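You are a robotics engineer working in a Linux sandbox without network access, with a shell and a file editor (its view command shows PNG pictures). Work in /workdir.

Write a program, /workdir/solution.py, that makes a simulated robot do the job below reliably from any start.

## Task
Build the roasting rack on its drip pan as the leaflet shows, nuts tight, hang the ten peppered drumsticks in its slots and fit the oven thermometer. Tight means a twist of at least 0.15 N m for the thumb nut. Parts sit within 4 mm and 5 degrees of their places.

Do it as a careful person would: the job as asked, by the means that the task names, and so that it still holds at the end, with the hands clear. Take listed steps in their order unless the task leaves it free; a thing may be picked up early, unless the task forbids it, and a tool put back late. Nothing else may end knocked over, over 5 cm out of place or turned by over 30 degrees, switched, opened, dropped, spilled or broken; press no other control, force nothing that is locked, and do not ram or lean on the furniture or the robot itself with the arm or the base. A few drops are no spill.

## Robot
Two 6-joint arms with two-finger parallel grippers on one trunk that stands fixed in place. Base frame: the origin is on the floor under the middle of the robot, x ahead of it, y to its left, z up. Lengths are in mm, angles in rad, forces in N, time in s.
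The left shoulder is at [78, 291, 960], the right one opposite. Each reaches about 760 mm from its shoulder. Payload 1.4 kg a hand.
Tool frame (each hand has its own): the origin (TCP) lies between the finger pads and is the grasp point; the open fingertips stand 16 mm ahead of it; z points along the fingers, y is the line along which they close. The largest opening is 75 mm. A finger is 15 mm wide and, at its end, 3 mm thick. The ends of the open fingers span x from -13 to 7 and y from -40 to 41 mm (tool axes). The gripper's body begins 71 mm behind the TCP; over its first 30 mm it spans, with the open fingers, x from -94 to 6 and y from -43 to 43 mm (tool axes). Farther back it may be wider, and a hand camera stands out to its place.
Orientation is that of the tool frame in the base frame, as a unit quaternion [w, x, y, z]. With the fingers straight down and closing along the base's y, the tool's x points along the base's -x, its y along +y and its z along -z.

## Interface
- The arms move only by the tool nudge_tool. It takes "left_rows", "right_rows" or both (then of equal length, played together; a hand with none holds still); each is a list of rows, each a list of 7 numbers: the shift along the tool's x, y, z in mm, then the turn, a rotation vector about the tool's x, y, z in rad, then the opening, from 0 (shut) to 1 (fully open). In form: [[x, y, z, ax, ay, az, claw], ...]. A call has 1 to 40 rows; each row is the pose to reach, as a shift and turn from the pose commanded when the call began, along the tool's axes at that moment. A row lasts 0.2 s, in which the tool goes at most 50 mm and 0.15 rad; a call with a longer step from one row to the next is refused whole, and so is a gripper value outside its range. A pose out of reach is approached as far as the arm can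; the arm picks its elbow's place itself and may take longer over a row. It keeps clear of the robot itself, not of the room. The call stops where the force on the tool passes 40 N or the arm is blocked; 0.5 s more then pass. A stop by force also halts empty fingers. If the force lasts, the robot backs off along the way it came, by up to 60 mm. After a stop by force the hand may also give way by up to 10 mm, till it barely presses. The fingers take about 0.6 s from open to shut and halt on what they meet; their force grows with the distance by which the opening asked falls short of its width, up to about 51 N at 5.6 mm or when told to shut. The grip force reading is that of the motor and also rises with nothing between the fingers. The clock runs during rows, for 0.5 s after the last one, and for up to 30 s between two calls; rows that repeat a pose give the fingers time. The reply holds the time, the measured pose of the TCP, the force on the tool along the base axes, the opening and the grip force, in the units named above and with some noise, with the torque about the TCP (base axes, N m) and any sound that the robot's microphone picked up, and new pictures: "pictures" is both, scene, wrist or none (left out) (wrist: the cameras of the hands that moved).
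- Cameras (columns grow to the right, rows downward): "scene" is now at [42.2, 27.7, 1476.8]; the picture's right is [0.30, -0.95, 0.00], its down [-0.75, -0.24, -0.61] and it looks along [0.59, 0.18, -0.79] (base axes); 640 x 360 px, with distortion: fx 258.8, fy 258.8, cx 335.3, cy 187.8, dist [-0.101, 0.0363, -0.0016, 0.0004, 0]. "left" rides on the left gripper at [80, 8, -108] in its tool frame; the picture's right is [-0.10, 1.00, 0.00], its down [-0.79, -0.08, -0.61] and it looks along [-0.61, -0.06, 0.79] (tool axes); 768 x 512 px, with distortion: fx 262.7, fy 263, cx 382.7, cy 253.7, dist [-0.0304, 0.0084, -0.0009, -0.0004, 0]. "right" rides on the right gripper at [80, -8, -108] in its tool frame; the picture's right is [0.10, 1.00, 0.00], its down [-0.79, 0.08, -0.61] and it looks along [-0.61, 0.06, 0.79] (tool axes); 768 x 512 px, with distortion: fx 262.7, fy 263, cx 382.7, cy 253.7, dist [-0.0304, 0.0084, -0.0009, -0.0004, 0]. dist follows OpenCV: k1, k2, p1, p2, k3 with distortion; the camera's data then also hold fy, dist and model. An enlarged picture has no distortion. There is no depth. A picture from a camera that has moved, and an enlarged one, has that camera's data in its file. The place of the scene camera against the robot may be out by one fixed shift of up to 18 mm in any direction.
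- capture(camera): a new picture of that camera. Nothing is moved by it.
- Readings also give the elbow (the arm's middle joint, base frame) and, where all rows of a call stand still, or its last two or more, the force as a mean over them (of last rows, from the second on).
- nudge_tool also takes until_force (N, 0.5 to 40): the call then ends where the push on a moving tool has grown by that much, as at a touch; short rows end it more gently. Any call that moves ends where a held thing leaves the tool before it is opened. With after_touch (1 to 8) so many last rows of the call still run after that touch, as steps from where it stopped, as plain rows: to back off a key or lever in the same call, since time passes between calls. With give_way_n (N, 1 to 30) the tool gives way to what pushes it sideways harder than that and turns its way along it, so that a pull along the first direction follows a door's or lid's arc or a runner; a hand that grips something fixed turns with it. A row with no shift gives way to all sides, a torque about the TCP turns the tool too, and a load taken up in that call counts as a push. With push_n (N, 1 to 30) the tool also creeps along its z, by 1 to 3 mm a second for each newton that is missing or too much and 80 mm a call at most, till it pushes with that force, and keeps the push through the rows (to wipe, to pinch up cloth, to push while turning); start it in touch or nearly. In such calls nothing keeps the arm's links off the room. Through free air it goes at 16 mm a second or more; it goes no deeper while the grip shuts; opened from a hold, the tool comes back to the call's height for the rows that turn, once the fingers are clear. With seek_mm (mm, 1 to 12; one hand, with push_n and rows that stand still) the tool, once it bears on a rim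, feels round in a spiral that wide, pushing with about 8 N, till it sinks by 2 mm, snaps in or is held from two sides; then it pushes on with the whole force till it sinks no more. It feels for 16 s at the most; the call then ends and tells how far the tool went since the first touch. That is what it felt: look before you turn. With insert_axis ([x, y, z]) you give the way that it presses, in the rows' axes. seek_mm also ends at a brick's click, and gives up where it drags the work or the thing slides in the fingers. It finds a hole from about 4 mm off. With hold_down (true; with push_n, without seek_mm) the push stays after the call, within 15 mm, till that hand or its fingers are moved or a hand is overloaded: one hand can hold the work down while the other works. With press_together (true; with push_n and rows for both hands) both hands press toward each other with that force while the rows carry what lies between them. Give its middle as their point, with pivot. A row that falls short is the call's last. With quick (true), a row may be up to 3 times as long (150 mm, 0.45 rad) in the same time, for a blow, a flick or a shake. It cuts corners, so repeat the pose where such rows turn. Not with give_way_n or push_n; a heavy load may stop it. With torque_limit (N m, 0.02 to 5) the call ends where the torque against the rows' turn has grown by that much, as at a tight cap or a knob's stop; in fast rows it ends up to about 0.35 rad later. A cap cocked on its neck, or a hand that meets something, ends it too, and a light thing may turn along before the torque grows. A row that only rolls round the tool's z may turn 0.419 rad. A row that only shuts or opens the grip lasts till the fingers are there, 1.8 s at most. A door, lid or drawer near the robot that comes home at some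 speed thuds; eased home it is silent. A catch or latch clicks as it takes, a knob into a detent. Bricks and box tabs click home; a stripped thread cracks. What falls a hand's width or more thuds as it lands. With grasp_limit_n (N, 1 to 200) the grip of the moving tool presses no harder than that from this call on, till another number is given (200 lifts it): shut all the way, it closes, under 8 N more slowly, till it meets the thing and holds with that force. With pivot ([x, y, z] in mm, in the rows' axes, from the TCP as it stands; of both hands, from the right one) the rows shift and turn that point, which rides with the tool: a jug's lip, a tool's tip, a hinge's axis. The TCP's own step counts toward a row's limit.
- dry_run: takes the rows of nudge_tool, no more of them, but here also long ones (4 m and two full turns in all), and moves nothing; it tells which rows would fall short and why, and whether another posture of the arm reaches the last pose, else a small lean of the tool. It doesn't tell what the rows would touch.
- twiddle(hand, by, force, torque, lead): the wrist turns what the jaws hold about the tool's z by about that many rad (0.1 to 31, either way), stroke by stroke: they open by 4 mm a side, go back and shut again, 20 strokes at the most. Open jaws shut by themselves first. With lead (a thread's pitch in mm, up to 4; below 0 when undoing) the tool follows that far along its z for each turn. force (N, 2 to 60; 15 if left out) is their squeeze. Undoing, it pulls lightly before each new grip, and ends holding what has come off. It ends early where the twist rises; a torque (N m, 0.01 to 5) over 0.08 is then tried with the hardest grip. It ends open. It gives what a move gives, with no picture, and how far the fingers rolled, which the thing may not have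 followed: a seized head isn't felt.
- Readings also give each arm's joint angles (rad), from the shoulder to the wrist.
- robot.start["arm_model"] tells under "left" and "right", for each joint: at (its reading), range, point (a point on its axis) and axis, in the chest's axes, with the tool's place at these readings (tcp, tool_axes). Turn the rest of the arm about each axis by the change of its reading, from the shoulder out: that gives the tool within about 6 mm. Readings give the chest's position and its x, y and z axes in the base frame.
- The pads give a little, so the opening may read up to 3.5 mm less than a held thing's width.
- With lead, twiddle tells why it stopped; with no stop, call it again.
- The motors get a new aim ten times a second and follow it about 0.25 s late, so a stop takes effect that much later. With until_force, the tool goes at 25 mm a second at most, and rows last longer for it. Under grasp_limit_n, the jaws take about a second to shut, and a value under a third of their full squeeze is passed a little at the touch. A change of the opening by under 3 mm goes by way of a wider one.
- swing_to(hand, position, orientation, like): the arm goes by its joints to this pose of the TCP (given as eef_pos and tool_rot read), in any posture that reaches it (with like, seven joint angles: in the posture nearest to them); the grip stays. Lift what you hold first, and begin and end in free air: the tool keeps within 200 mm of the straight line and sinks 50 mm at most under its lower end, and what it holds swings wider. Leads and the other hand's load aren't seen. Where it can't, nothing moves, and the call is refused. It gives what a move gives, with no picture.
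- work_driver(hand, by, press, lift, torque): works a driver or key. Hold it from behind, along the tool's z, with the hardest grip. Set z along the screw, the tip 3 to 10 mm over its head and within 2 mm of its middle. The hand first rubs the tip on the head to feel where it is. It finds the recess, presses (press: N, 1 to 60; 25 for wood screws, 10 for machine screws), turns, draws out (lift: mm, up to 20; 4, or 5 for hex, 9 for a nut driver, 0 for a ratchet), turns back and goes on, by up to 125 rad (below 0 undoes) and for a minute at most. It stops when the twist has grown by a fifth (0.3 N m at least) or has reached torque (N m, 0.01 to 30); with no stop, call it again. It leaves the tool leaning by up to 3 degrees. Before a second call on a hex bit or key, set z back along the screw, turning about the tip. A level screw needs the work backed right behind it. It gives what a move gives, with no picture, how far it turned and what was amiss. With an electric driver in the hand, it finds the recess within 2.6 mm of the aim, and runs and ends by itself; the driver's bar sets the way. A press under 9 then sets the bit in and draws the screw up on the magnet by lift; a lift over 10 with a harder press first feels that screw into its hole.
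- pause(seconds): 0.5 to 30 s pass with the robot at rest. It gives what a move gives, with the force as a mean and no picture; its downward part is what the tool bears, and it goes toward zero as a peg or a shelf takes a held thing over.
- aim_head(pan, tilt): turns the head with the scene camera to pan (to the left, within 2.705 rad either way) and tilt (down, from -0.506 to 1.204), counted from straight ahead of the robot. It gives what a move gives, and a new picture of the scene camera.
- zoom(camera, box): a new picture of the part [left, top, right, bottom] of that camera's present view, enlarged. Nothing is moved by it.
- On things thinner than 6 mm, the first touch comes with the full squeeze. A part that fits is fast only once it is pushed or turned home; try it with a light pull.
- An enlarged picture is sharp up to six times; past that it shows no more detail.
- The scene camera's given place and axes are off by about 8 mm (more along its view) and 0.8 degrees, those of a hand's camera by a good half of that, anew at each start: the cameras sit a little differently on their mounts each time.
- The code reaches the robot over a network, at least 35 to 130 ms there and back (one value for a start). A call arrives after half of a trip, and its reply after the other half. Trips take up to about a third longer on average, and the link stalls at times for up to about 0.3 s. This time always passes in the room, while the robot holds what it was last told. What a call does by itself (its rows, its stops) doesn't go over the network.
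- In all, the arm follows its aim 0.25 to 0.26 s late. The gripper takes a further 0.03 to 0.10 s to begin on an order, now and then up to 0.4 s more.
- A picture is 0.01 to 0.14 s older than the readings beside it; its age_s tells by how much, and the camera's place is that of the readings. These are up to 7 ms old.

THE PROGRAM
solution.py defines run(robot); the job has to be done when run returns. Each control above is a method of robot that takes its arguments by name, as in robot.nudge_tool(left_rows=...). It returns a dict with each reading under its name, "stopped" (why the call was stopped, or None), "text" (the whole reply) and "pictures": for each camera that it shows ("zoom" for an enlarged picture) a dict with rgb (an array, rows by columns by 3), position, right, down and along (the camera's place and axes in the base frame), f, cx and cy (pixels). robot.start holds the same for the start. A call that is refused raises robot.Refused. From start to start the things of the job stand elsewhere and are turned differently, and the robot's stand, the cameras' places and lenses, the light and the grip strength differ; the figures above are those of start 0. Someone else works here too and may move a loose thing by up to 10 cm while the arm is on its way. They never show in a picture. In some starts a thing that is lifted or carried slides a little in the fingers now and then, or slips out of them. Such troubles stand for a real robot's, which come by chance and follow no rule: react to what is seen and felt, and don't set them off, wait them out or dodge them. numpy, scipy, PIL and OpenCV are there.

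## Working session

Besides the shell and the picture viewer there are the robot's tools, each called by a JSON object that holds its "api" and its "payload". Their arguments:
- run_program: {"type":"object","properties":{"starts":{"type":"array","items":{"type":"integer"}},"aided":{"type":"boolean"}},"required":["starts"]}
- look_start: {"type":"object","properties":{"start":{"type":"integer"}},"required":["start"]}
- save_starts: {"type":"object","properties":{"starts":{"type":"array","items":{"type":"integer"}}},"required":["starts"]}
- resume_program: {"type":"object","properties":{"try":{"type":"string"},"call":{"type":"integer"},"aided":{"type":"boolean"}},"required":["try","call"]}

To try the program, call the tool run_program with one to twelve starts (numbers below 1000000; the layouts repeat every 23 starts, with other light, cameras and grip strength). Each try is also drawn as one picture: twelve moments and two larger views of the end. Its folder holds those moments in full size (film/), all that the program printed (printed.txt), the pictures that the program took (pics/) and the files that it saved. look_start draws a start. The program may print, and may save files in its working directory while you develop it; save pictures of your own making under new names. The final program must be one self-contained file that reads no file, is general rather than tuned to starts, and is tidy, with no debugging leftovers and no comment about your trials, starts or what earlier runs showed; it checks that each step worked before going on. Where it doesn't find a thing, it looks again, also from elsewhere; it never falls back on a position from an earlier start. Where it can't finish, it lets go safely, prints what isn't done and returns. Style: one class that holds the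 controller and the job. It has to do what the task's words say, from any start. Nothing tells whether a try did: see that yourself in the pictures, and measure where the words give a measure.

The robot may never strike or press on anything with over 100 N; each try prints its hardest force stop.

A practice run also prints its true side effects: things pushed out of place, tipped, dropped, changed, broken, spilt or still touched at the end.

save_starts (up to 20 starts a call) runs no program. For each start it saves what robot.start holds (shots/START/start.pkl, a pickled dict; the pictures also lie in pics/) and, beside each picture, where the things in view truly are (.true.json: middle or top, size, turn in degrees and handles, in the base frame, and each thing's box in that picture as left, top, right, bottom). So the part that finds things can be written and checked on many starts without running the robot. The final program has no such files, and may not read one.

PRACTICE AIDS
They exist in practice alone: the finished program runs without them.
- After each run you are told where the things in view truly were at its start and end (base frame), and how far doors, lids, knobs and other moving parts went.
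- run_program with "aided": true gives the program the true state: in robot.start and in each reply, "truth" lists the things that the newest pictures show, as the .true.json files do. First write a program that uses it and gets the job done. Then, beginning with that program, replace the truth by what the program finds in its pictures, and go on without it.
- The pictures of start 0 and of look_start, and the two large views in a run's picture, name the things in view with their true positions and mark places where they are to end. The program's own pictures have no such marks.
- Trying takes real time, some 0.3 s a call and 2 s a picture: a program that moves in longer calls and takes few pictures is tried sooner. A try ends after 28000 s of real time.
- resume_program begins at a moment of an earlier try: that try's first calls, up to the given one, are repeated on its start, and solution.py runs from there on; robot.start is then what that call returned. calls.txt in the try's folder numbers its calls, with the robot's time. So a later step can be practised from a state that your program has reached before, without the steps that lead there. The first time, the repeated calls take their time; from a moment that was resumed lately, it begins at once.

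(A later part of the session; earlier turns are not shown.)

```bash
cd /workdir; cat src/f_find.py
```

```text
    # Finding the parts

    def known(self, kind, fitted=False):
        return [part for part in self.parts if part.kind is kind and part.fitted == fitted and part.pose is not None]

    def missing(self, kind):
        return kind.count - sum(part.kind is kind for part in self.parts)

    def occupant(self, kind, goal, fitted=True):
        """The part of this kind that stands at a goal, if any."""
        return next((part for part in self.known(kind, fitted)
                     if part.pose[2, 2] > 0.9 and np.linalg.norm(part.pose[:3, 3] - goal[:3, 3]) < 26), None)

    def forget(self, parts):
        self.parts = [part for part in self.parts if not any(part is other for other in parts)]

    def give_up(self, part):
        """Takes a part off the record, and keeps the head from finding it at that spot again for a while."""
        self.vain_spots.append((part.kind.name, middle_of(part.kind, part.pose)))
        self.forget([part])

    def ground(self, low, high, step=4.0):
        """Spots on whatever a part can lie on, between two corners."""
        x, y = grid(*(np.arange(low[k], high[k], step) for k in (0, 1)))
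        on_pan, on_mat = np.c_[x, y], placed(inverse(self.mat), np.c_[x, y, 0 * x])[:, :2]
        under = [(np.abs(on_pan) < PAN_HALF).all(1), (np.abs(on_mat) < MAT_HALF).all(1), ((on_mat > TABLE[0]) & (on_mat < TABLE[1])).all(1)]
        spots = np.c_[x, y, np.select(under, [PAN_FLOOR, MAT_TOP, TABLE_TOP])]
        on_plate = spots[(np.abs(on_pan) < PLATE_HALF).all(1)] * [1, 1, 0] + PLATE_TOP * UP
        spots = np.vstack([spots[np.any(under, 0)]] + [on_plate for _ in self.known(PLATE, fitted=True)])
        return spots[distances(spots + 20 * UP, self.obstacles["leaflet"]) > 0]

    def unexplained(self, view, but):
        """The view with the edges of the pan and the leaflet, and the parts on record but for these, masked out."""
        walls = np.vstack([rectangle_edges((0, 0, z), np.subtract(PAN_HALF, inward), 4, 10)
                           for z, inward in ((PAN_RIM, 1), (PAN_RIM - 8, 3), (PAN_FLOOR, 7), (MAT_TOP, 2))]
                          + [edges_at(self.mat @ self.leaflet, line_edges((0, -215, 0), (0, 215, 0), 100))])
        balls = np.vstack([np.c_[walls[:, :3], np.full(len(walls), 4.5)], np.c_[CORNERS, np.full((4, 2), (770, 18))]])
        balls = balls[in_sight(view.pose[:3, 3], balls[:, :3], self.plate_boxes())]
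        for part in self.parts:
            if part.pose is not None and not any(part is other for other in but) and not (part.kind is PLATE and part.fitted):
                balls = np.vstack([balls, part_balls(part.kind, part.pose) + [0, 0, 0, 3 + 12 * (part.kind is PLATE)]])
        return Record(**{**vars(view), "mask": cover(view.mask.copy(), view, balls[:, :3], balls[:, 3])})

    def plate_boxes(self):
        return [each for plate in self.known(PLATE, fitted=True) for each in part_boxes(PLATE, plate.pose)]

    def sighted(self, view, kind, spots, most, but=()):
        """Poses of parts in a view that are neither on record, but for these, nor in each other's way."""
        others, found = self.boxes(skip=FIXTURES + tuple(but)), []
        spots = spots[in_sight(view.pose[:3, 3], spots + 12 * UP, self.plate_boxes())]

        def candidates():
            if kind is LEG:
                yield from (standing_leg(view, holder, 0.18) for holder in self.mat @ HOLDERS)
                yield from (standing_leg(view, socket, 0.02) for socket in SOCKETS)
            rest = self.unexplained(view, but)
            for fit in search(rest, kind, spots, self.random, most):
                if fit.score > kind.distinct and fit.share > 0.55:
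                    yield lying_leg(rest, fit.pose) if kind is LEG else fit.pose

        for pose in candidates():
            balls = None if pose is None else part_balls(kind, pose)
            if pose is not None and (distances(balls[:, :3], others) > 0.4 * balls[:, 3]).all():
                found, others = found + [pose], others + part_boxes(kind, pose)
                if len(found) == most:
                    break
        return found

    def take_stock(self, view, kind, spots):
        """Puts the missing parts of a kind that a view shows on record."""
        if self.missing(kind):
            self.parts += [part_at(kind, pose) for pose in self.sighted(view, kind, spots, self.missing(kind))]

    def overview(self, kinds):
        """Looks over the table with the head, for the missing parts of these kinds."""
        self.park()
        corners = placed(self.mat, corners_of((*np.subtract(TABLE[0], 25), TABLE_TOP), (*TABLE[1], TABLE_TOP + 40)))
        view = self.panorama(corners)
        for kind in kinds:
            spots = self.ground(corners.min(0), corners.max(0))
            for name, spot in self.vain_spots:
                spots = spots[(np.linalg.norm(spots[:, :2] - spot[:2], axis=1) > (60 if kind is THERMOMETER else 20)) | (name != kind.name)]
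            self.take_stock(view, kind, spots)

    def aim_hand(self, point, aside=0.0):
        """Brings a hand's camera to where it sees a point from about this far aside; returns that hand, if any."""
        turned_by, lean, distance = grid(np.arange(-90, 91, 15) * DEG, np.arange(-20, 50, 15) * DEG, (200, 260, 320))
        options = []
        for hand in HANDS:
            way = point - self.shoulder(hand)[:3, 3]
            eyes = self.arms[hand].mount[:3, 3] + distance[:, None] * np.array([-0.35, 0, 0.94])
            tools = frame(point, pointing(np.arctan2(way[1], way[0]) + turned_by, lean)) @ frame(-eyes)
            costs = self.strain(hand, tools[:, None], self.boxes(), FULL_OPENING, least=7.9)
            costs += 2 * np.abs(turned_by - aside) + np.abs(lean) + distance / 200 + np.linalg.norm(way) / 300
            options.append((costs.min(), hand, tools[costs.argmin()]))
        cost, hand, tool = min(options, key=lambda option: option[0])
        if cost == np.inf:
            return None
        self.park(but=hand)
        self.arms[hand].opening = FULL_OPENING
        self.travel(hand, tool)
        return hand

    def find(self, kinds):
        """Looks for the missing parts of these kinds: with the head, then with the hands, till one of the first is found.

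        The hands look where one was lost, behind the post, and then everywhere."""
        if any(self.missing(kind) for kind in kinds):
            self.overview(kinds)
        spots = [spot for name, spot in self.vain_spots if name == kinds[0].name][-3:]
        spots += [post.pose[:3, 3] + 35 * unit(post.pose[:3, 3] * [1, 1, 0] + self.site[:3, 3]) for post in self.known(POST)]
        for spot in spots + [np.array([x, y, MAT_TOP]) for y in (-430, -200, 0, 200, 430) for x in (150, -90)]:
            for aside in (0.8, -0.8):
                hand = not self.known(kinds[0]) and self.aim_hand(spot, aside)
                if hand:
                    view = self.look(hand)
                    for reach in (45, 170):
                        for kind in kinds:
                            self.take_stock(view, kind, self.ground(spot - reach, spot + reach))
        if not self.known(kinds[0]):
            self.vain_spots = []

    def close_look(self, hand, part):
        """Finds a part again from the hand above it; False if it is not near its place on record."""
        view = self.look(hand)
        kind, middle, around = part.kind, middle_of(part.kind, part.pose), self.boxes(skip=UNSEEN + (part,))
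        if kind is DRUMSTICK and part.pose[2, 2] > 0.7:
            fit = self.sight_fitted(part, hand, view)
            part.pose = fit.pose if fit.score > kind.plain else part.pose
            return True
        reach = 26 if kind is THERMOMETER else 14
        near = self.enlarged(hand, view, surroundings(kind, part.pose, reach))
        fits = [refit(near, kind, part.pose, resting_spread(kind), around, self.random)]
        if kind in (NUT, THERMOMETER):
            spots = self.ground(middle - reach, middle + reach, reach / 7)
            fits += search(near, kind, spots[np.abs(spots[:, 2] - middle[2]) < 45], self.random, 1)
        scores = pose_scores(near, edge_field(near.soft, near.scale), kind, np.array([fit.pose for fit in fits]), 2.5)
        fit = fits[np.argmax(scores + [fit.share for fit in fits])]
        if kind is NUT or kind is THERMOMETER and fit.pose[2, 2] < -0.9:
            level = fit_part([near], kind, rested(kind, fit.pose), resting_spread(kind) * np.diag([1, 1, 4, 0.1, 0.1, 1]), around)
            fit = level if level.share > fit.share - 0.1 else fit
        # From very near, a drumstick's outline fits less well; that counts for little where it agrees with the record.
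        agrees = kind is DRUMSTICK and np.linalg.norm(knuckle_of(fit.pose) - knuckle_of(part.pose)) < 8
        if fit.hits > 15 and fit.share > (0.66 if kind is NUT else 0.38 if agrees else 0.55):
            part.pose = shifted(fit.pose, max(0, TABLE_TOP + 1 - fit.pose[2, 3]) * (kind is THERMOMETER) * UP)
            return True
        for pose in self.sighted(view, kind, self.ground(middle - 130, middle + 130), 1, but=(part,)):
            part.pose = pose
            return False
        self.give_up(part)
        raise Trouble("a %s is no longer where it was" % kind.name)

    def sight_plate(self, hand, view):
        """Measures how the plate lies in a hand, from the head, which has not moved since the view. Gives the places of its holes."""
        self.check_grip(hand)
        pose = self.held(hand)
        near = self.enlarged("scene", view, placed(pose, corners_of((-170, -85, 0), (170, 85, 0))))
        fit = refit(near, PLATE, pose, np.diag([3, 3, 2.5, 0.02, 0.02, 0.03]) ** 2, (), self.random)
        if fit.share > 0.5:
            self.arms[hand].hold = inverse(self.tool(hand)) @ fit.pose
        return placed(self.held(hand), HOLES * np.sign(pose[0, 0]))

    def sight_mouth(self, hand, view, place):
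        """The held part's place, by where the hand's camera, which has not moved since the view, sees what it slips into or over."""
        kind = self.arms[hand].part.kind
        mouth = shifted(place, kind.depth * UP)
        edges = edges_at(mouth, kind.mouth(placed(inverse(mouth), [view.pose[:3, 3]])[0], 1.5))
        near = self.enlarged(hand, view, placed(mouth, corners_of((-22, -22, -22), (22, 22, 10))))
        shifts = np.array(grid(*[np.arange(-6, 6.1, 0.5)] * 2, [0])).T
        scores = edge_scores(near, edge_field(near.soft, near.scale), edges_at(frame(shifts), edges))
        fit = fit_edges([near], lambda shift, _: edges_at(frame(shift), edges), [2, 2, 1], (3, 2, 2),
                        shifts[np.argmax(scores - 0.002 * (shifts ** 2).sum(1))])
        if fit.share > 0.5:
            return shifted(place, fit.values)
        self.survey(RACK)
        return place

    def check_hold(self, hand):
        """Measures how the part lies between the fingers; returns the view."""
        self.check_grip(hand)
        arm = self.arms[hand]
        kind, view = arm.part.kind, self.look(hand)
        camera, near = ("scene", self.survey(RACK)) if kind is THERMOMETER and end_on(kind, arm.hold) else (hand, view)
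        tool, fingers = self.tool(hand), finger_boxes(arm.width)
        hold = inverse(tool) @ self.held(hand)
        if kind is not DRUMSTICK:
            near = self.enlarged(camera, near, surroundings(kind, tool @ hold, 22 if kind is LEG else 10))
        near = Record(**{**vars(near), "pose": inverse(tool) @ near.pose, "mask": None})
        # The part can slide along the pads, most of all downward, and turn about the point where they meet it.
        lever = middle_of(kind, hold) - [0, 0, 8]
        slopes = np.block([[np.eye(3), np.cross(np.eye(3), lever).T], [np.zeros((3, 3)), np.eye(3)]])
        spread = slopes @ np.diag([1.5, 0.7, 1.5, 0.012, 0.04, 0.02]) ** 2 @ slopes.T
        if kind is DRUMSTICK:
            arm.hold = fit_part([near], kind, swung(near, hold), spread, fingers).pose
            return view
        fit = refit(near, kind, hold, spread, fingers, self.random)
        for slip in range(-6, 40 if kind is LEG else 10, 3) if fit.share < 0.85 and kind is not THERMOMETER else ():
            slipped = fit_part([near], kind, shifted(hold, -slip * tool[2, :3] * [1, 0, 1]), spread, fingers)
            fit = slipped if slipped.share > fit.share + 0.06 else fit
        if fit.share > 0.45:
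            arm.hold = fit.pose
        if kind is LEG:
            arm.hold = fit_part([near], kind, traced_to_foot(near, arm.hold), spread / 9, fingers, (2, 2)).pose
        return view

    def sight_fitted(self, part, camera, view):
        """Fits a part that should be in its place, from a camera that has not moved since the view."""
        kind = part.kind
        near = self.enlarged(camera, view, surroundings(kind, part.pose, 12))
        return fit_in_place(near, kind, part.pose, self.boxes(skip=UNSEEN + (part,)), self.random)

    def rack_view(self):
        self.park()
        return self.survey(RACK)

    def confirm(self, part, goal):
        """Makes sure that a part is in its place; what the head's camera doubts, a hand's camera settles."""
        kind, tolerance = part.kind, part.kind.tolerance + part.allowance

        def miss(fit):
            offset = (fit.pose[:3, 3] - goal[:3, 3]) * [1, 1, kind is not NUT]
            return np.linalg.norm(offset) if fit.score > kind.plain else np.inf

        fit = self.sight_fitted(part, "scene", self.rack_view())
        hand = miss(fit) > tolerance and self.aim_hand(placed(part.pose, [kind.holds.heights[0] * UP])[0])
        if hand:
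            fit = min(fit, self.sight_fitted(part, hand, self.look(hand)), key=miss)
        if miss(fit) == np.inf:
            self.forget([part])
            raise Trouble("a %s is not in its place" % kind.name)
        if miss(fit) > tolerance:
            part.pose, part.fitted, part.allowance = fit.pose, False, part.allowance + 0.4
            raise Trouble("a %s sits %.1f mm off its place" % (kind.name, miss(fit)))
        return fit

    def reclaim(self, kind, goal):
        """Takes a missing part on record again if the head sees it in its place after all."""
        part = part_at(kind, goal, fitted=True)
        if self.sight_fitted(part, "scene", self.rack_view()).score > kind.plain:
            self.parts.append(part)
            self.confirm(part, goal)
```

```bash
cd /workdir/dev; export OMP_NUM_THREADS=1; cat t99.py; (timeout 300 python t99.py 0 > /tmp/o0.txt 2>&1 &  timeout 300 python t99.py 1 > /tmp/o1.txt 2>&1; wait); cat /tmp/o0.txt /tmp/o1.txt | cut -c1-250
```

```text
from load import *
import load,mock
P=pickle.load(open('/tmp/panos.pkl','rb'))
def desc(k,p): return '(%d,%d,t%d)'%(*middle_of(k,p)[:2].round(),np.arccos(np.clip(p[2,2],-1,1))/DEG)
S=search
def logged(view,kind,*a):
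    r=S(view,kind,*a); logged.last=r; return r
load.search=logged
part=int(sys.argv[1])
for run,n,tag,w in [p for p in P if p[2]==''][part::2]:
    lay=int(run.split('start')[1])%23
    try: b=CP(run,'plate')
    except Exception: b=CP('020_start63','plate'); b.n=lay; b.leaflet=mock.leaf(b)
    b.mat=np.eye(4); b.random=np.random.default_rng(0); b.vain_spots=[]
    if not hasattr(b,'leaflet'): b.n=lay; b.leaflet=mock.leaf(b)
    b.obstacles['leaflet']=[block((-8, -216, -160), (305, 216, 8), b.leaflet)]
    v=V(run,n); b.parts=[part_at(globals()[k.upper()],p) for k,p in v.parts if k not in('thermometer','nut')]
    spots=b.ground((-235,-615),(350,520)); t=time.time()
    b.take_stock(v,THERMOMETER,spots); th=' '.join('%s%.2f/%.2f'%(desc(THERMOMETER,f.pose),f.score,f.share) for f in logged.last[:3])
    b.take_stock(v,NUT,spots)
    print(run[:3],lay,'TH',[desc(THERMOMETER,p.pose) for p in b.known(THERMOMETER)],th,'NUT',' '.join(desc(NUT,p.pose) for p in b.known(NUT) if p.pose[1,3]>-285),len(b.known(NUT)),'%ds'%(time.time()-t),flush=True)
017 0 TH ['(185,-417,t162)'] (185,-417,t162)0.58/0.93 (177,-413,t161)0.58/0.91 (190,-418,t95)0.49/0.70 NUT  4 8s
017 4 TH ['(300,-276,t87)'] (300,-276,t87)0.40/0.79 (264,-272,t95)0.37/0.72 (168,-251,t87)0.37/0.59 NUT (-194,-88,t0) 4 9s
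017 7 TH ['(-88,-356,t90)'] (-88,-356,t90)0.58/0.79 (-82,-355,t68)0.49/0.60 (322,-246,t86)0.41/0.78 NUT  4 9s
017 9 TH [] (285,-218,t156)0.35/0.58 (275,-110,t94)0.32/0.64 (295,-215,t74)0.33/0.58 NUT  4 7s
017 12 TH ['(-153,-282,t89)'] (-153,-282,t89)0.56/0.68 (332,-302,t77)0.45/0.79 (208,-223,t151)0.36/0.62 NUT  4 9s
017 17 TH ['(182,-360,t160)'] (182,-360,t160)0.61/0.83 (173,-356,t159)0.59/0.85 (161,-350,t95)0.48/0.65 NUT  3 8s
018 20 TH ['(130,-532,t179)'] (130,-532,t179)0.61/0.81 (126,-530,t91)0.48/0.67 (122,-527,t160)0.42/0.66 NUT  3 8s
018 22 TH ['(135,-421,t64)'] (135,-421,t64)0.52/0.77 (139,-425,t71)0.38/0.58 (135,-421,t57)0.36/0.60 NUT  4 8s
018 3 TH ['(146,-339,t63)'] (146,-339,t63)0.54/0.78 (150,-340,t67)0.44/0.68 (147,-340,t61)0.42/0.53 NUT  4 9s
018 8 TH ['(180,-487,t179)'] (180,-487,t179)0.53/0.88 (176,-484,t92)0.43/0.84 (170,-478,t161)0.38/0.74 NUT  3 7s
018 13 TH ['(7,-534,t179)'] (7,-534,t179)0.57/0.78 (1,-528,t160)0.43/0.66 (4,-531,t87)0.42/0.68 NUT  3 7s
018 15 TH ['(52,-297,t90)'] (52,-297,t90)0.62/0.80 (59,-302,t163)0.46/0.71 (327,-259,t83)0.42/0.70 NUT  4 7s
020 0 TH ['(184,-416,t161)'] (184,-416,t161)0.57/0.88 (176,-412,t161)0.56/0.88 (189,-417,t95)0.49/0.66 NUT  4 9s
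020 5 TH ['(-200,-573,t179)'] (-200,-573,t179)0.59/0.70 (-203,-566,t163)0.36/0.50 (-203,-566,t91)0.32/0.49 NUT  4 11s
020 9 TH ['(275,160,t92)'] (275,160,t92)0.39/0.66 (287,-219,t154)0.40/0.54 (267,-106,t153)0.35/0.54 NUT  4 7s
020 12 TH ['(-151,-282,t89)'] (-151,-282,t89)0.61/0.79 (329,-303,t77)0.42/0.86 (269,153,t92)0.37/0.65 NUT  4 9s
020 17 TH ['(184,-359,t160)'] (184,-359,t160)0.67/0.88 (175,-354,t159)0.64/0.87 (164,-349,t97)0.51/0.62 NUT  4 8s
020 8 TH ['(181,-487,t179)'] (181,-487,t179)0.51/0.84 (177,-485,t92)0.43/0.75 (166,-477,t92)0.32/0.71 NUT  4 10s
017 1 TH ['(202,-375,t89)'] (202,-375,t89)0.45/0.93 (265,-167,t161)0.36/0.51 (271,-6,t159)0.34/0.54 NUT  4 7s
017 5 TH ['(-201,-575,t179)'] (-201,-575,t179)0.61/0.73 (-203,-571,t160)0.40/0.57 (-203,-571,t71)0.41/0.54 NUT  4 6s
017 8 TH ['(180,-487,t179)'] (180,-487,t179)0.49/0.86 (176,-485,t91)0.41/0.79 (170,-479,t161)0.35/0.79 NUT  3 7s
017 10 TH ['(290,-449,t179)'] (290,-449,t179)0.61/0.74 (278,-443,t162)0.47/0.69 (285,-447,t94)0.47/0.66 NUT  2 7s
017 16 TH ['(302,-422,t88)'] (302,-422,t88)0.53/0.77 (305,-422,t63)0.50/0.82 (257,-401,t72)0.47/0.71 NUT  4 7s
017 18 TH ['(263,-209,t95)'] (263,-209,t95)0.42/0.73 (192,-188,t91)0.42/0.58 (190,-96,t58)0.33/0.73 NUT  3 10s
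018 21 TH ['(-159,-379,t89)'] (-159,-379,t89)0.52/0.90 (-159,-385,t73)0.42/0.69 (272,-78,t158)0.34/0.64 NUT  3 11s
018 2 TH ['(168,-342,t64)'] (168,-342,t64)0.53/0.72 (181,-347,t67)0.53/0.69 (312,-246,t85)0.39/0.73 NUT  4 8s
018 6 TH ['(169,-347,t89)'] (169,-347,t89)0.44/0.90 (342,166,t85)0.41/0.82 (176,-352,t90)0.40/0.79 NUT  3 9s
018 11 TH ['(-195,-416,t91)'] (-195,-416,t91)0.59/0.85 (-207,-422,t89)0.31/0.46 (228,-155,t156)0.29/0.51 NUT  4 6s
018 14 TH ['(-141,-366,t68)'] (-141,-366,t68)0.50/0.76 (-187,-344,t67)0.42/0.52 (-177,-347,t67)0.38/0.57 NUT  4 8s
018 19 TH ['(157,-311,t64)'] (157,-311,t64)0.62/0.74 (170,-318,t69)0.61/0.67 (158,-310,t63)0.56/0.64 NUT  4 7s
020 4 TH [] (346,170,t77)0.39/0.78 (301,-275,t86)0.38/0.75 (201,-209,t161)0.35/0.51 NUT (-193,-86,t0) 4 9s
020 7 TH ['(-87,-354,t90)'] (-87,-354,t90)0.56/0.91 (-82,-354,t74)0.55/0.81 (-93,-353,t73)0.42/0.72 NUT  4 12s
020 10 TH ['(292,-449,t179)'] (292,-449,t179)0.62/0.84 (279,-443,t162)0.47/0.81 (281,-444,t160)0.48/0.72 NUT  2 9s
020 16 TH ['(259,-400,t71)'] (259,-400,t71)0.53/0.77 (305,-421,t63)0.50/0.79 (302,-421,t88)0.52/0.71 NUT  4 10s
020 18 TH ['(193,-186,t91)'] (193,-186,t91)0.44/0.64 (265,-207,t94)0.33/0.80 (192,-91,t59)0.25/0.66 NUT  3 9s
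020 19 TH ['(157,-310,t64)'] (157,-310,t64)0.64/0.76 (170,-318,t68)0.59/0.77 (158,-310,t62)0.56/0.78 NUT  4 11s
```

```bash
cd /workdir; cat src/d_arm.py
```

```text
class Trouble(Exception):
    """A step that did not work."""


class RackBuilder:
    def __init__(self, robot):
        self.robot, self.troubles = robot, (Trouble, robot.Refused)
        self.random = np.random.default_rng(1)
        self.site = self.mat = self.leaflet = self.head_error = np.eye(4)
        self.gains = {camera: np.ones(3) for camera in HANDS + ("scene",)}
        self.obstacles = {}
        self.parts, self.vain_spots = [], []
        self.arms = {hand: Record(errors=ERROR_PRIOR[0].copy(), covariance=np.diag(ERROR_PRIOR[1] ** 2),
                                  opening=FULL_OPENING, direction=np.zeros(6), trim=np.zeros((2, 6)), seen_at=None,
                                  in_step=True, aim=np.eye(4), spurned=[], routes=[], part=None, hold=None, grip_width=None,
                                  source=None, lifted=None) for hand in HANDS}
        self.note(robot.start)
        for hand, arm in self.arms.items():
            arm.command = arm.read
            arm.mount = inverse(arm.read) @ camera_pose(robot.start["pictures"][hand])

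    # The arms' readings, and where the arms truly are

    def call(self, control, **arguments):
        return self.note(getattr(self.robot, control)(**arguments))

    def note(self, reply):
        for hand, arm in self.arms.items():
            if hand + "_eef_pos" in reply:
                axes = Rotation.from_quat(np.roll(reply[hand + "_tool_rot"], -1)).as_matrix()
                arm.read = frame(reply[hand + "_eef_pos"], axes)
                arm.width = reply[hand + "_gripper_width"]
                arm.force, arm.torque = np.array(reply[hand + "_ft_force"]), np.array(reply[hand + "_wrist_torque"])
        return reply

    def load(self, hand):
        part = self.arms[hand].part
        return 0.0 if part is None else part.kind.weight

    def held(self, hand, tools=None):
        """The held part's pose, now or at these tool poses."""
        arm = self.arms[hand]
        tools = self.tool(hand) if tools is None else tools
        return hanging(knuckle_of(tools @ arm.hold), tools[..., :3, 1]) if arm.part.kind is DRUMSTICK else tools @ arm.hold

    def motor_joints(self, hand):
        return joints_for(shifted(self.arms[hand].read, -SHOULDER[hand]))

    def lead(self, hand):
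        """How far each joint's command is ahead of the joint."""
        return joints_for(shifted(self.arms[hand].command, -SHOULDER[hand])) - self.motor_joints(hand)

    def joint_errors(self, hand, joints, lead, errors=None):
        errors = self.arms[hand].errors if errors is None else errors
        offset, sag, slack, lag, passing = errors[:30].reshape(5, 6)
        torques = gravity_torques(joints, self.load(hand))
        return offset + passing + sag * torques + slack * np.tanh(torques / 0.1) + lag * np.tanh(lead / 0.003)

    def joints(self, hand, errors=None):
        joints = self.motor_joints(hand)
        return joints + self.joint_errors(hand, joints, self.lead(hand), errors)

    def shoulder(self, hand, errors=None):
        errors = self.arms[hand].errors if errors is None else errors
        return inverse(self.site) @ frame(SHOULDER[hand] + errors[SHOULDER_SHIFT])

    def tool(self, hand, errors=None):
        return self.shoulder(hand, errors) @ link_frames(self.joints(hand, errors))[-1]

    def camera(self, hand, errors=None):
        errors = self.arms[hand].errors if errors is None else errors
        return self.tool(hand, errors) @ nudged(self.arms[hand].mount, errors[MOUNT])

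    def solve(self, hand, poses):
        return joints_for(inverse(self.shoulder(hand)) @ poses)

    def margin(self, hand, joints):
        return np.minimum(joint_margin(joints), joint_margin(joints - self.arms[hand].errors[:6]))

    def reachable(self, hand, way):
        """A way from where the tool is, as far as the arm can follow it."""
        margins = self.margin(hand, self.solve(hand, way))
        return way[np.cumprod(margins >= min(0.02, margins[0])).astype(bool)]

    # Planning

    def boxes(self, skip=()):
        """The things around, without the fixtures of these names and without these parts."""
        boxes = [each for name, group in self.obstacles.items() if name not in skip for each in group]
        for part in self.parts:
            if part.pose is not None and not any(part is other for other in skip):
                boxes += part_boxes(part.kind, part.pose)
        return boxes

    def clearance(self, hand, joints, boxes, opening, graded=False):
        """For each set of joint angles: the least gap between the boxes and the arm with its load.

        Graded, the load is left out, and a gap counts for less the farther it is from the fingertips."""
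        frames, part = self.shoulder(hand) @ np.array(link_frames(joints)), self.arms[hand].part
        groups = [(frames[link], balls) for link, balls in ARM_BALLS + ((6, gripper_balls(hand, opening)),)]
        if part is not None and not graded:
            groups.append((self.held(hand, frames[6]), part_balls(part.kind, np.eye(4))))
        centres = np.concatenate([placed(poses, balls[:, :3]) for poses, balls in groups], -2)
        gaps = distances(centres, boxes) - np.concatenate([balls[:, 3] for _, balls in groups])
        if graded:
            gaps /= 1 + np.minimum(np.linalg.norm(centres - placed(frames[6], [(0, 0, 12)]), axis=-1), 200) / 70
        return gaps.min(-1)

    def strain(self, hand, ways, boxes, opening, least=2.0, spare=0.07):
        """How tight each way, a stack of tool poses, is for the arm; infinite where it cannot be taken.

        A way that begins near a pose at which the arm has just met with trouble counts as tighter."""
        joints = self.solve(hand, ways)
        margin = self.margin(hand, joints).min(-1)
        room = np.where(margin > spare, 8.0, -1)
        for k in range(ways.shape[1]):
            left = np.flatnonzero(room > least)
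            for some in np.array_split(left, len(left) // 500 + 1) if len(left) else ():
                room[some] = np.minimum(room[some], self.clearance(hand, joints[some, k], boxes, opening, graded=True))
        awkward = 0.25 * np.abs(joints[:, 0, 4:]).sum(1) + 2 * np.exp(-np.maximum(margin, 0) / 0.12) + 25 * (margin < 0.07)
        for pose in self.arms[hand].spurned:
            awkward += 4 * np.exp(-((((ways[:, 0] - pose) / [0.4, 0.4, 0.4, 150]) ** 2).sum((1, 2))))
        return np.where(room > least, 6 / np.maximum(room, 0.5) + awkward, np.inf)

    def route(self, hand, goal, gaps=(16, 6, 6, 3)):
        """Corner points, as joint angles, of a way to the goal that keeps the first of these gaps with which one is found."""
        lever = np.array([450, 450, 400, 250, 170, 110])
        ends = np.array([self.joints(hand), goal])
        around = self.boxes(), max(self.arms[hand].opening, self.arms[hand].width)
        tightness = self.clearance(hand, ends, *around) - 1.5

        def free(joints):
            away = np.linalg.norm((joints[:, None] - ends) * lever, axis=2)
            return self.clearance(hand, joints, *around) > np.minimum(gaps[0], (tightness + gaps[0] / 270 * away).min(1))

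        def passable(a, b):
            return free(np.linspace(a, b, int(np.linalg.norm((b - a) * lever) / 18) + 3)).all()

        if passable(*ends):
            return ends
        scatter = self.random.normal(size=(400, 6)) * self.random.choice([40, 80, 160], (400, 1)) / lever
        nodes = ends[0] + (ends[1] - ends[0]) * np.clip(self.random.uniform(-0.4, 1.4, (400, 1)), 0, 1) + scatter
        tools = link_frames(np.linspace(*ends, 5))[-1]
        back, out, up = (each[:, None] for each in grid((0, 50), (0, 70), (25, 50, 90, 130, 170, 220)))
        lifted = shifted(tools[:, None], up * UP - back * tools[:, None, :3, 2] + out * np.array([1, 0, 0]))
        nodes = np.vstack([joints_for(lifted.reshape(-1, 4, 4)), nodes, *self.arms[hand].routes[-4:]])
        nodes = nodes[self.margin(hand, nodes) > 0.07]
        nodes = np.vstack([ends, nodes[free(nodes)]])
        lengths = np.linalg.norm((nodes[:, None] - nodes) * lever, axis=2) + 40
        checked = set()
        for _ in range(400):
            previous = dijkstra(lengths, indices=1, return_predecessors=True)[1]
            way = [0]
            while way[-1] > 1 or len(way) == 1:
                way.append(previous[way[-1]])
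            if way[-1] != 1:
                break
            for a, b in zip(way, way[1:]):
                if (a, b) not in checked and not passable(nodes[a], nodes[b]):
                    lengths[a, b] = lengths[b, a] = np.inf
                    break
                checked.add((a, b))
            else:
                return nodes[way]
        if len(gaps) > 1:
            return self.route(hand, goal, gaps[1:])
        raise Trouble("no free way for the %s arm" % hand)

    # Moving

    def send(self, hand, commands, **options):
        """Plays commanded tool poses, given in the base frame."""
        arm = self.arms[hand]
        limit = np.array([48, 0.145]) * (3 if options.get("quick") else 1)
        poses = [arm.command]
        for pose in commands:
            step = np.linalg.norm(difference(pose, poses[-1]).reshape(2, 3), axis=1)
            poses.extend(between(poses[-1], pose, int((step / limit).max()) + 1))
        poses = np.array(poses[1:])
        while len(poses):
            relative = inverse(arm.command) @ poses[:40]
            turns = turn_of(relative[:, :3, :3])
            count = np.argmax(np.r_[np.linalg.norm(turns, axis=1) > 2.8, True])
            rows = np.c_[relative[:, :3, 3], turns, np.full(len(turns), arm.opening / FULL_OPENING)][:count]
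            reply = self.call("nudge_tool", **{hand + "_rows": rows.tolist()}, **options)
            arm.command, poses = poses[count - 1], poses[count:]
            if reply["stopped"] or "short" in reply["text"]:
                arm.command, arm.in_step = arm.read, False
                raise Trouble("the %s arm was stopped: %s" % (hand, reply["stopped"] or "it cannot get there"))

    def follow(self, hand, path, learn=0.3, opening=None, onward=False, **options):
        """Goes along true joint angles, leading each joint by its friction and its errors, and learns a share of its miss.

        An opening is set first. Onward, a joint is only turned round where the path itself turns it."""
        arm, load = self.arms[hand], self.load(hand)
        if np.isnan(path).any():
            raise Trouble("a way leaves the %s arm's reach" % hand)
        if not arm.in_step:
            self.get_in_step(hand)
        start = last = path[0] if onward else self.joints(hand)
        directions = []
        for joints in path:
            moving = np.abs(joints - last) > 4e-4
            arm.direction, last = np.where(moving, np.sign(joints - last), arm.direction), np.where(moving, joints, last)
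            directions.append(arm.direction)
        directions = np.array(directions)
        motors = path - self.joint_errors(hand, path - arm.errors[:6], directions)
        motors += directions * friction_play(gravity_torques(motors, load)) + load_lead(motors, load)
        motors += np.where(directions > 0, arm.trim[1], arm.trim[0])
        commands = list(shifted(link_frames(motors)[-1], SHOULDER[hand]))
        if opening not in (None, arm.opening):
            arm.opening, commands = opening, [arm.command] + commands
        self.send(hand, commands, **options)
        if learn and arm.in_step:
            miss = np.clip(path[-1] - self.joints(hand), -0.02, 0.02) * (np.abs(path - start).max(0) > 4e-4)
            arm.trim[(arm.direction > 0).astype(int), np.arange(6)] += learn * miss
            arm.trim = np.clip(arm.trim, -0.03, 0.03)

    def get_in_step(self, hand):
        """After a stop the commanded pose is unknown; this sets it anew."""
        arm = self.arms[hand]
        joints, sign = self.motor_joints(hand), MIRROR[hand]
        like = [sign * joints[0], joints[1], 0, joints[2], joints[3], sign * joints[4] + np.pi / 2, sign * joints[5]]
        pose = arm.read
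        try:
            self.call("swing_to", hand=hand, position=pose[:3, 3].tolist(), like=[float(v) for v in like],
                      orientation=np.roll(Rotation.from_matrix(pose[:3, :3]).as_quat(), 1).tolist())
            arm.command, arm.in_step = pose, True
        except self.robot.Refused:
            arm.in_step = False

    def travel(self, hand, goal, pace=1.0):
        """Takes the tool to a pose, or the arm to joint angles, through free air."""
        goal = goal if goal.ndim == 1 else self.solve(hand, goal)
        if self.margin(hand, goal) < 0.01:
            raise Trouble("a pose is out of the %s arm's reach" % hand)
        self.arms[hand].aim = self.shoulder(hand) @ link_frames(goal)[-1]
        corners, path = self.route(hand, goal), []
        self.arms[hand].routes.append(corners)
        for a, b in zip(corners, corners[1:]):
            tools = link_frames(np.linspace(a, b, 9))[-1]
            steps = np.array([np.linalg.norm(difference(*pair).reshape(2, 3), axis=1) for pair in zip(tools, tools[1:])])
            path.extend(a + (b - a) * eased(int(8 * (steps / [44, 0.13]).max() / pace) + 1)[:, None])
        self.follow(hand, np.array(path + path[-1:]))

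    def glide(self, hand, goal):
        """Goes along a straight line if that is free, which keeps the jaws level."""
        joints = self.solve(hand, between(self.tool(hand), goal, 16))
        if self.margin(hand, joints).min() > 0.03 and self.clearance(hand, joints, self.boxes(), self.arms[hand].width).min() > 2:
            self.slide(hand, goal, step=24)
        else:
            self.travel(hand, goal, pace=0.6)

    def slide(self, hand, goal, step=12.0, learn=0.3):
        """Takes the tool along a straight line."""
        start = self.tool(hand)
        length, angle = np.linalg.norm(difference(goal, start).reshape(2, 3), axis=1)
        path = self.solve(hand, between(start, goal, int(max(length, angle * 300) / step) + 1))
        if self.margin(hand, path)[-1] < 0:
            raise Trouble("a line leaves the %s arm's reach" % hand)
        self.follow(hand, np.vstack([path[0] + 0.7 * (self.joints(hand) - path[0]), path]), learn)

    def settle(self, hand, goal, tolerance, tips=((0, 0, 10),), tries=3, height=1.0):
        """Creeps down to a pose, each joint from one side only, until these points of the tool are where the goal has them."""
        end, above = self.solve(hand, shifted(goal, np.array([[0], [5]]) * UP))
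        sides = np.where(np.abs(above - end) < 1e-5, -self.arms[hand].direction, np.sign(above - end))
        path = end + sides * np.maximum(np.abs(above - end), 0.007) * np.r_[1, np.linspace(1, 0, 9)][:, None]
        for _ in range(tries):
            self.follow(hand, path, learn=0.7)
            if np.linalg.norm((placed(goal, tips) - placed(self.tool(hand), tips)) * [1, 1, height], axis=1).max() < tolerance:
                break

    def plumb(self, hand, tool, start, end, step=2.5):
        """Goes straight down or up from one height over a tool pose to another."""
        heights = np.linspace(start, end, int(abs(end - start) / step) + 2)
        self.follow(hand, self.solve(hand, shifted(tool, heights[:, None] * UP)), learn=0, onward=True)

    def set_jaws(self, hand, opening, force=None):
        """Opens the jaws to a width, or shuts them with a force; returns the width that they reach."""
        arm = self.arms[hand]
        arm.opening = float(np.clip(opening, 0, FULL_OPENING))
        self.send(hand, [arm.command], **({} if force is None else {"grasp_limit_n": force}))
        return arm.width

    def park(self, but=None):
        """Takes the arms out of the way, but for one."""
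        for hand in HANDS:
            resting = np.array([-MIRROR[hand] * 1.1, -0.1, 1.55, 1.1, 0, 0])
            if hand != but and np.abs(self.joints(hand) - resting).max() > 0.15:
                self.travel(hand, resting)
```

```bash
cd /workdir; sed -n 1,235p src/c_parts.py
```

```text
# The parts. Each has its z axis along its length, pointing up once it is fitted.

def leg_edges(eye, step):
    corners = np.array([[1, 1], [-1, 1], [-1, -1], [1, -1]]) * LEG_HALF
    edges = [line_edges((*corner, 0), (*corner, LEG_LENGTH), int(30 / step) + 2) for corner in corners
             if ((eye[:2] - corner) * corner > 0).any()]
    for z, shows in ((0, eye[2] < 0), (LEG_LENGTH, eye[2] > LEG_LENGTH)):
        end = rectangle_edges((0, 0, z), (LEG_HALF, LEG_HALF), step)
        edges.append(end[faces(eye, end) | shows])
    tip = LEG_LENGTH + STUD_LENGTH
    stud = turned_edges(((LEG_LENGTH + 2, 2.9), (tip, 2.9)), eye, step, ((tip, 2.9),))
    return np.vstack(edges + [stud])


def turned_edges(profile, eye, step, rings):
    """What shows from the eye of a turned shape: the outline of its (height, radius) profile, and these rings."""
    heights, radii = np.array(profile, float).T
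    edges = [np.zeros((0, 6))] + [ring_edges((0, 0, z), radius, int(6 * radius / step) + 4) for z, radius in rings]
    for (low, inner), (high, outer) in zip(profile, profile[1:]):
        cosine = (inner + (eye[2] - low) * (outer - inner) / max(high - low, 1e-3)) / max(np.hypot(*eye[:2]), 1e-3)
        if high - low > 1 and abs(cosine) < 1:
            for angle in np.arctan2(eye[1], eye[0]) + np.array([-1, 1]) * np.arccos(cosine):
                outward = np.array([np.cos(angle), np.sin(angle), 0])
                edges.append(line_edges(inner * outward + low * UP, outer * outward + high * UP, int((high - low) / step) + 1))
    edges = np.vstack(edges)
    sight = eye - edges[:, :3]
    passed = edges[:, None, :3] + (sight / np.linalg.norm(sight, axis=1)[:, None])[:, None] * np.geomspace(1.5, 110, 22)[:, None]
    width = np.interp(passed[..., 2], heights, radii, left=0, right=0)
    hidden = (np.hypot(passed[..., 0], passed[..., 1]) < width - 0.3) & (passed[..., 2] < heights[-1] - 0.1)
    edges = edges[~hidden.any(1)]
    # Edges that fall together in the picture count once.
    across = unit(np.cross(eye, UP + 1e-3))
    cells = edges[:, :3] @ np.c_[across, np.cross(across, unit(eye))] // (0.8 * step)
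    return edges[np.unique(cells @ [1, 1000], return_index=True)[1]]


def turned(profile, rings, flatness=1.0):
    """The outline function of a turned shape, which may be flattened along its x axis."""
    sizes = np.array([flatness, 1, 1])
    return lambda eye, step: turned_edges(profile, eye / sizes, step, rings) * np.tile(sizes, 2)


def plate_edges(eye, step):
    outline = plate_outline(3 * step)
    boss = turned_edges(((0, BOSS_RADIUS), (BOSS_HEIGHT, BOSS_RADIUS)), eye, step, ((BOSS_HEIGHT, BOSS_RADIUS),))
    return np.vstack([outline[~faces(eye, outline)], boss] + [ring_edges((*corner, 0), 4, 10) for corner in CORNERS])


def socket_edges(eye, step):
    return np.vstack([rectangle_edges((0, 0, 0), (half, half), step) for half in (10.5, 6.6)])


def best_guess(random, sight, tips, misses):
    """The change of a part's place that is most likely to let its tips in, after they were stopped at these offsets.

    The place is least sure along the line of sight."""
    if not misses:
        return np.zeros(6)
    along = unit(sight * [1, 1, 0])
    spread = np.array([np.r_[1.0 * along, 0, 0, 0], np.r_[0.65 * np.cross(UP, along), 0, 0, 0], [0, 0, 0, 0, 0, 0.003]])
    changes = random.normal(size=(1500, 3)) * random.choice([1, 1, 2.2], (1500, 1)) @ spread
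    offsets = changes[:, None, :2] + changes[:, None, 5:] * np.cross(UP, tips)[:, :2]

    def chances(tried):
        return 0.85 * np.exp(-np.linalg.norm(offsets - tried[:, None], axis=-1).max(-1) ** 4)

    return changes[np.argmax(chances(offsets[:300]) @ np.prod(1 - chances(np.array(misses)), 0))]


def grey(colour):
    return (colour[..., 1] > 0.85 * colour[..., 0]) & (colour[..., 2] > 0.85 * colour[..., 1])


def pale(colour):
    bright = colour[..., 1] > 0.6 * np.percentile(colour[..., 1], 99)
    return bright & (colour[..., 1] > 0.75 * colour[..., 0]) & (colour[..., 2] > 0.73 * colour[..., 1])


def red(colour):
    return (colour[..., 1] < 0.75 * colour[..., 0]) & (colour[..., 2] > 0.8 * colour[..., 1])


def holds_on(solids, grips, spins=(0,)):
    """Ways to hold a part, as tool poses in its frame, in runs of leans from 0 to 350 degrees.

    A grip is: which solid, the height on the axis, the width there, how far ahead of the TCP it lies, a cost,
    and the degrees by which the jaws are tilted toward the part's axis, if they are. Shut hard, jaws that are
    aslant square the part up."""
    rows, about, lean = grid(np.arange(len(grips)), np.array(spins) * DEG, np.arange(0, 360, 10) * DEG)
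    solid, height, width, depth, cost, tilt = np.array([(*grip, 0)[:6] for grip in grips], float)[rows].T
    takes, tools = (frame(height[:, None] * UP, spin(0, each * DEG) @ pointing(about, lean)) @ frame(-depth[:, None] * UP)
                    for each in (tilt, np.round(tilt / 90) * 90))
    for k, tool in enumerate(takes):
        balls = gripper_balls("left", width[k] + 3)
        others = [box(frame((0, 0, z)), half, radius) for j, (z, half, radius) in enumerate(solids) if j != solid[k]]
        own = [box(frame((0, 0, z)), half, radius) for z, half, radius in solids]
        centres = placed(tool, balls[:, :3])
        gaps = np.where(balls[:, 2] < -60, distances(centres, own) - 4, distances(centres, others)) - balls[:, 3]
        cost[k] += np.inf if gaps.min() < 2 else 0
    return Record(takes=takes, tools=tools, heights=height, widths=width, costs=cost, aslant=tilt % 90 != 0)


def planned(part, hold, tool, end, place, final):
    """A move: a part is taken at a tool pose and brought, at another, to a place. The holds of both hands are counted through."""
    holds = part.kind.holds
    hand, hold = divmod(hold, len(holds.costs))
    return Record(part=part, hand=HANDS[hand], height=holds.heights[hold], width=holds.widths[hold],
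                  tool=tool, end=end, place=place, final=final)


def end_on(kind, holds):
    """Whether a hand's camera sees a part, at these poses in the tool frame, along its axis, so that its tilt does not show."""
    return np.abs(unit(placed(inverse(holds), [CAMERA_PLACE])[..., 0, :] - kind.middle * UP)[..., 2]) > 0.89


def kind_of(name, solids, grips=((0, 0, 0, 0, 0),), spins=(0,), **traits):
    usual = dict(count=1, alike=24, landmark=0, squeeze=200, lift=40, depth=16, hover=16, tries=7, tolerance=4, on_top=True, plain=0.33,
                 distinct=0.33)
    return Record(name=name, solids=solids, holds=holds_on(solids, grips, spins), **{**usual, **traits})


# outline: its edges as seen from a place. solids: swollen boxes (height of the middle, half sizes, swelling).
# tint: a colour that makes up the share 'tinted' within reach of the height 'middle' on its axis; busy: the reach
# within which it shows edges. rests: the tilts, in degrees, at which it can lie, with the height of that middle and
# the headings that look different; wobble: how far off such a tilt it may be. alike: into how many like sectors a
# turn about its axis falls. landmark: one in how many of its edges helps to place a camera while it is loose.
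# squeeze and lift: the force and the height with which it is picked up.
# depth: how far it slips into its place; mouth: the edges of what it slips into or over; hover: the gap from which
# it is lined up, so many tries at the most. doubt: the spread of its pose once it is in its place; tolerance: how far off that it may be seen;
# on_top: whether only what shows of it over the plate counts there; plain, distinct: the least score with which it shows there, and loose.
LEG = kind_of("leg", count=4, outline=leg_edges, solids=((75, (6, 6, 75), 0.5), (156, (0, 0, 7), 2)),
              tint=grey, middle=148, reach=6, tinted=0.2, busy=5, landmark=1,
              rests=((90, 6, range(0, 360, 5)),), wobble=0.008, alike=4,
              grips=((0, 115, 12, 6, 0), (0, 100, 12, 11, 0.5), (0, 85, 12, 11, 1)), weight=0.15, lift=72,
              depth=SOCKET_TOP - PAN_FLOOR, mouth=socket_edges, hover=38, doubt=(2, 2, 3, 0.008, 0.008, 0.02), tolerance=7,
              on_top=False, plain=0.17)
# The hand's camera has to see a held leg's foot.
LEG.holds.costs += np.clip(np.arccos(unit(inverse(LEG.holds.tools)[:, :3, 3] - CAMERA_PLACE) @ CAMERA_AXIS) / DEG - 34, 0, 6) ** 2 / 4
PLATE = kind_of("plate", outline=plate_edges, solids=((-1.5, (156, 68, 0), 2), (12, (0, 0, 4), 12)),
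                tint=grey, middle=0, reach=60, tinted=0.75, busy=8, landmark=1,
                rests=((0, 14, range(0, 180, 3)),), wobble=0.008, alike=2,
                grips=((1, 16, 24, 6, 0),), spins=range(0, 180, 45), weight=0.8, doubt=(0.7, 0.7, 2, 0.012, 0.012, 0.005))
NUT = kind_of("nut", count=4, solids=((7.5, (4, 4, 0), 8),),
              outline=turned(((0, 7.9), (5.6, 7.9), (5.6, 11.9), (14, 11.9), (14.8, 11)), ((0, 3.25), (0, 7.9), (5.7, 11.9), (14.8, 10.95), (14.8, 3.25))),
              middle=10, rests=((0, 10, [0]), (90, 12, range(0, 360, 20)), (180, 5, [0]), (57.5, 12.2, range(0, 360, 15))), wobble=0.04,
              grips=((0, 10, 24, 9, 0), (0, 10, 24, 11.5, 1.2), (0, 10, 24, 14, 3), (0, 7.5, 15, 9, 4, 90), (0, 7.5, 15, 9, 4, -90)),
              weight=0.03, depth=6.7, mouth=turned(((-13, 2.85), (-1, 2.85), (0, 2.2)), ((-13, 4), (0, 2.2))),
              doubt=(0.7, 0.7, 3, 0.003, 0.003, 0.01))
DRUMSTICK = kind_of("drumstick", count=10,
                    outline=turned(((-114, 8), (-108, 16.7), (-98, 21.4), (-86, 23.4), (-74, 22.2), (-62, 18.7), (-48, 14), (-34, 9.5),
                                    (-22, 7.4), (-8, 6.9), (-1, 7), (0, 11), (3.5, 14.2), (11.7, 14.2), (16, 10.5)),
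                                   ((-114, 8), (0, 11), (16, 10.5)), 0.855),
                    solids=((8, (4, 4, 0), 9), (-20, (0, 0, 16), 7), (-55, (0, 0, 5), 15), (-86, (0, 0, 5), 22)),
                    tint=pale, middle=-80, reach=12, tinted=0.5, busy=16, landmark=5,
                    rests=((93, 18.5, range(0, 360, 6)),), wobble=0.008,
                    grips=[(0, KNUCKLE, 28, 8, 2 * np.sqrt(abs(tilt)), tilt) for tilt in (0, 15, -15, 27, -27)], weight=0.1, squeeze=4.5, lift=6,
                    doubt=(2, 7, 0.4, 0.012, 0.012, 0.25), tolerance=2.8, plain=0.27)
# A drumstick has least far to swing in the fingers if its thick end lies on the camera's side.
DRUMSTICK.holds.costs += 8 * (DRUMSTICK.holds.tools[:, 2, 0] > 0)
THERMOMETER = kind_of("thermometer", solids=((33, (0, 0, 31), 2.5), (73, (13, 13, 0), 7)),
                      outline=turned(((0, 0.5), (4, 2), (66, 2), (68, 22), (79.2, 22)), ((68, 22), (79.2, 22), (80.3, 19.7))),
                      tint=grey, middle=73, reach=22, tinted=0.05, busy=14, distinct=0.39,
                      rests=((72, 23, range(0, 360, 8)), (90, 22, range(0, 360, 8)), (180, 7, [0]), (63, 28, range(0, 360, 8)),
                             (160, 13, range(0, 360, 30))), wobble=0.05,
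                      grips=((1, 74, 44, 6, 0), (1, 74, 44, 12, 0.8), (0, 55, 4, 12, 2), (0, 45, 4, 9, 0.5), (0, 25, 4, 9, 1),
                             (0, 8, 4, 11, 3), *((0, abs(tilt) - 3, 4, 13, abs(tilt) / 3, tilt) for tilt in (-28, -21, 21, 28))),
                      weight=0.04, lift=80,
                      depth=STEM_LENGTH, mouth=turned(((-BOSS_HEIGHT, BOSS_RADIUS), (0, BOSS_RADIUS)), ((0, BOSS_RADIUS), (0, 2.6))),
                      hover=14, tries=3, doubt=(0.8, 0.8, 2.5, 0.02, 0.02, 0.01))
THERMOMETER.holds.costs += 3 * end_on(THERMOMETER, inverse(THERMOMETER.holds.tools))
POST = kind_of("post", outline=turned(((0, 12), (70, 12)), ((70, 12), (70, 3.5))), solids=((32, (3, 3, 28), 10),),
               tint=red, middle=68, reach=8, tinted=0.3, busy=8, landmark=3, rests=((0, 68, [0]),), wobble=0.005)

# Where a leg can stand: in the holders moulded on the mat, and in the pan's sockets.
HOLDERS, SOCKETS = frame(np.array(grid((-35, 30), (-335, -400), [MAT_TOP])).T), frame(np.c_[CORNERS, np.full(4, PAN_FLOOR)])
# The leaflet's steps: each part with its place on the pan.
STEPS = ([(LEG, socket) for socket in SOCKETS] + [(PLATE, frame((0, 0, PLATE_TOP)))]
         + [(NUT, frame((*corner, PLATE_TOP))) for corner in CORNERS]
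         + [(DRUMSTICK, frame((x, y, PLATE_TOP), spin(2, np.pi / 2))) for y in (SLOT_SEAT, -SLOT_SEAT) for x in SLOTS]
         + [(THERMOMETER, frame((0, 0, PLATE_TOP + BOSS_HEIGHT - STEM_LENGTH)))])


def part_at(kind, pose, fitted=False):
    return Record(kind=kind, pose=pose, fitted=fitted, tight=False, allowance=0)


def resting_spread(kind):
    return np.diag([3.5, 3.5, {"nut": 2.5, "drumstick": 0.5}.get(kind.name, 1), kind.wobble, kind.wobble, 0.07]) ** 2


def part_edges(kind, pose, eye, step):
    return edges_at(pose, kind.outline(placed(inverse(pose), [eye])[0], step))


def part_boxes(kind, pose):
    return [box(pose @ frame((0, 0, z)), half, radius) for z, half, radius in kind.solids]


def part_balls(kind, pose):
    balls = []
    for z, half, radius in kind.solids:
        slim = max(half[:2]) < 8
        spans = [np.zeros(1) if slim and axis < 2 else np.linspace(-size, size, int(np.ceil(size / (6 if slim else 14))) + 1)
                 for axis, size in enumerate(half)]
        centres = placed(pose, np.array(grid(*spans)).T + z * UP)
        balls.append(np.c_[centres, np.full(len(centres), radius + slim * 1.2 * half[0])])
    return np.vstack(balls)


def surroundings(kind, pose, margin):
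    """Points that enclose a part, with a margin."""
    balls = part_balls(kind, pose)
    return (balls[:, None, :3] + np.vstack([np.eye(3), -np.eye(3)]) * (balls[:, None, 3:] + margin)).reshape(-1, 3)


def knuckle_of(poses):
    return poses[..., :3, 3] + KNUCKLE * poses[..., :3, 2]


def hanging(knuckles, across):
    """The poses of drumsticks that swing down from their knuckles about these axes."""
    forward = unit(np.cross(across, UP))
    axes = np.stack([forward, across, np.cross(forward, across)], -1)
    return frame(knuckles - KNUCKLE * axes[..., 2], axes)


def swung(view, pose):
    """A held drumstick's pose in the tool frame, swung and shifted between the pads to where the view shows it."""
    swing, aside, slip = grid(np.arange(-48, 49, 3) * DEG, np.arange(-12, 13, 3) * DEG, np.arange(-6, 7, 3))
    knuckles = knuckle_of(pose) + slip[:, None] * np.cross((0, 1, 0), CAMERA_AXIS)
    poses = frame(knuckles, spin(0, aside) @ spin(1, swing) @ pose[:3, :3]) @ frame(-KNUCKLE * UP)
    scores = pose_scores(view, edge_field(view.soft, 2.5), DRUMSTICK, poses)
    return poses[np.argmax(scores - 0.06 * np.hypot(swing, 2 * aside) - 0.004 * np.abs(slip))]
```

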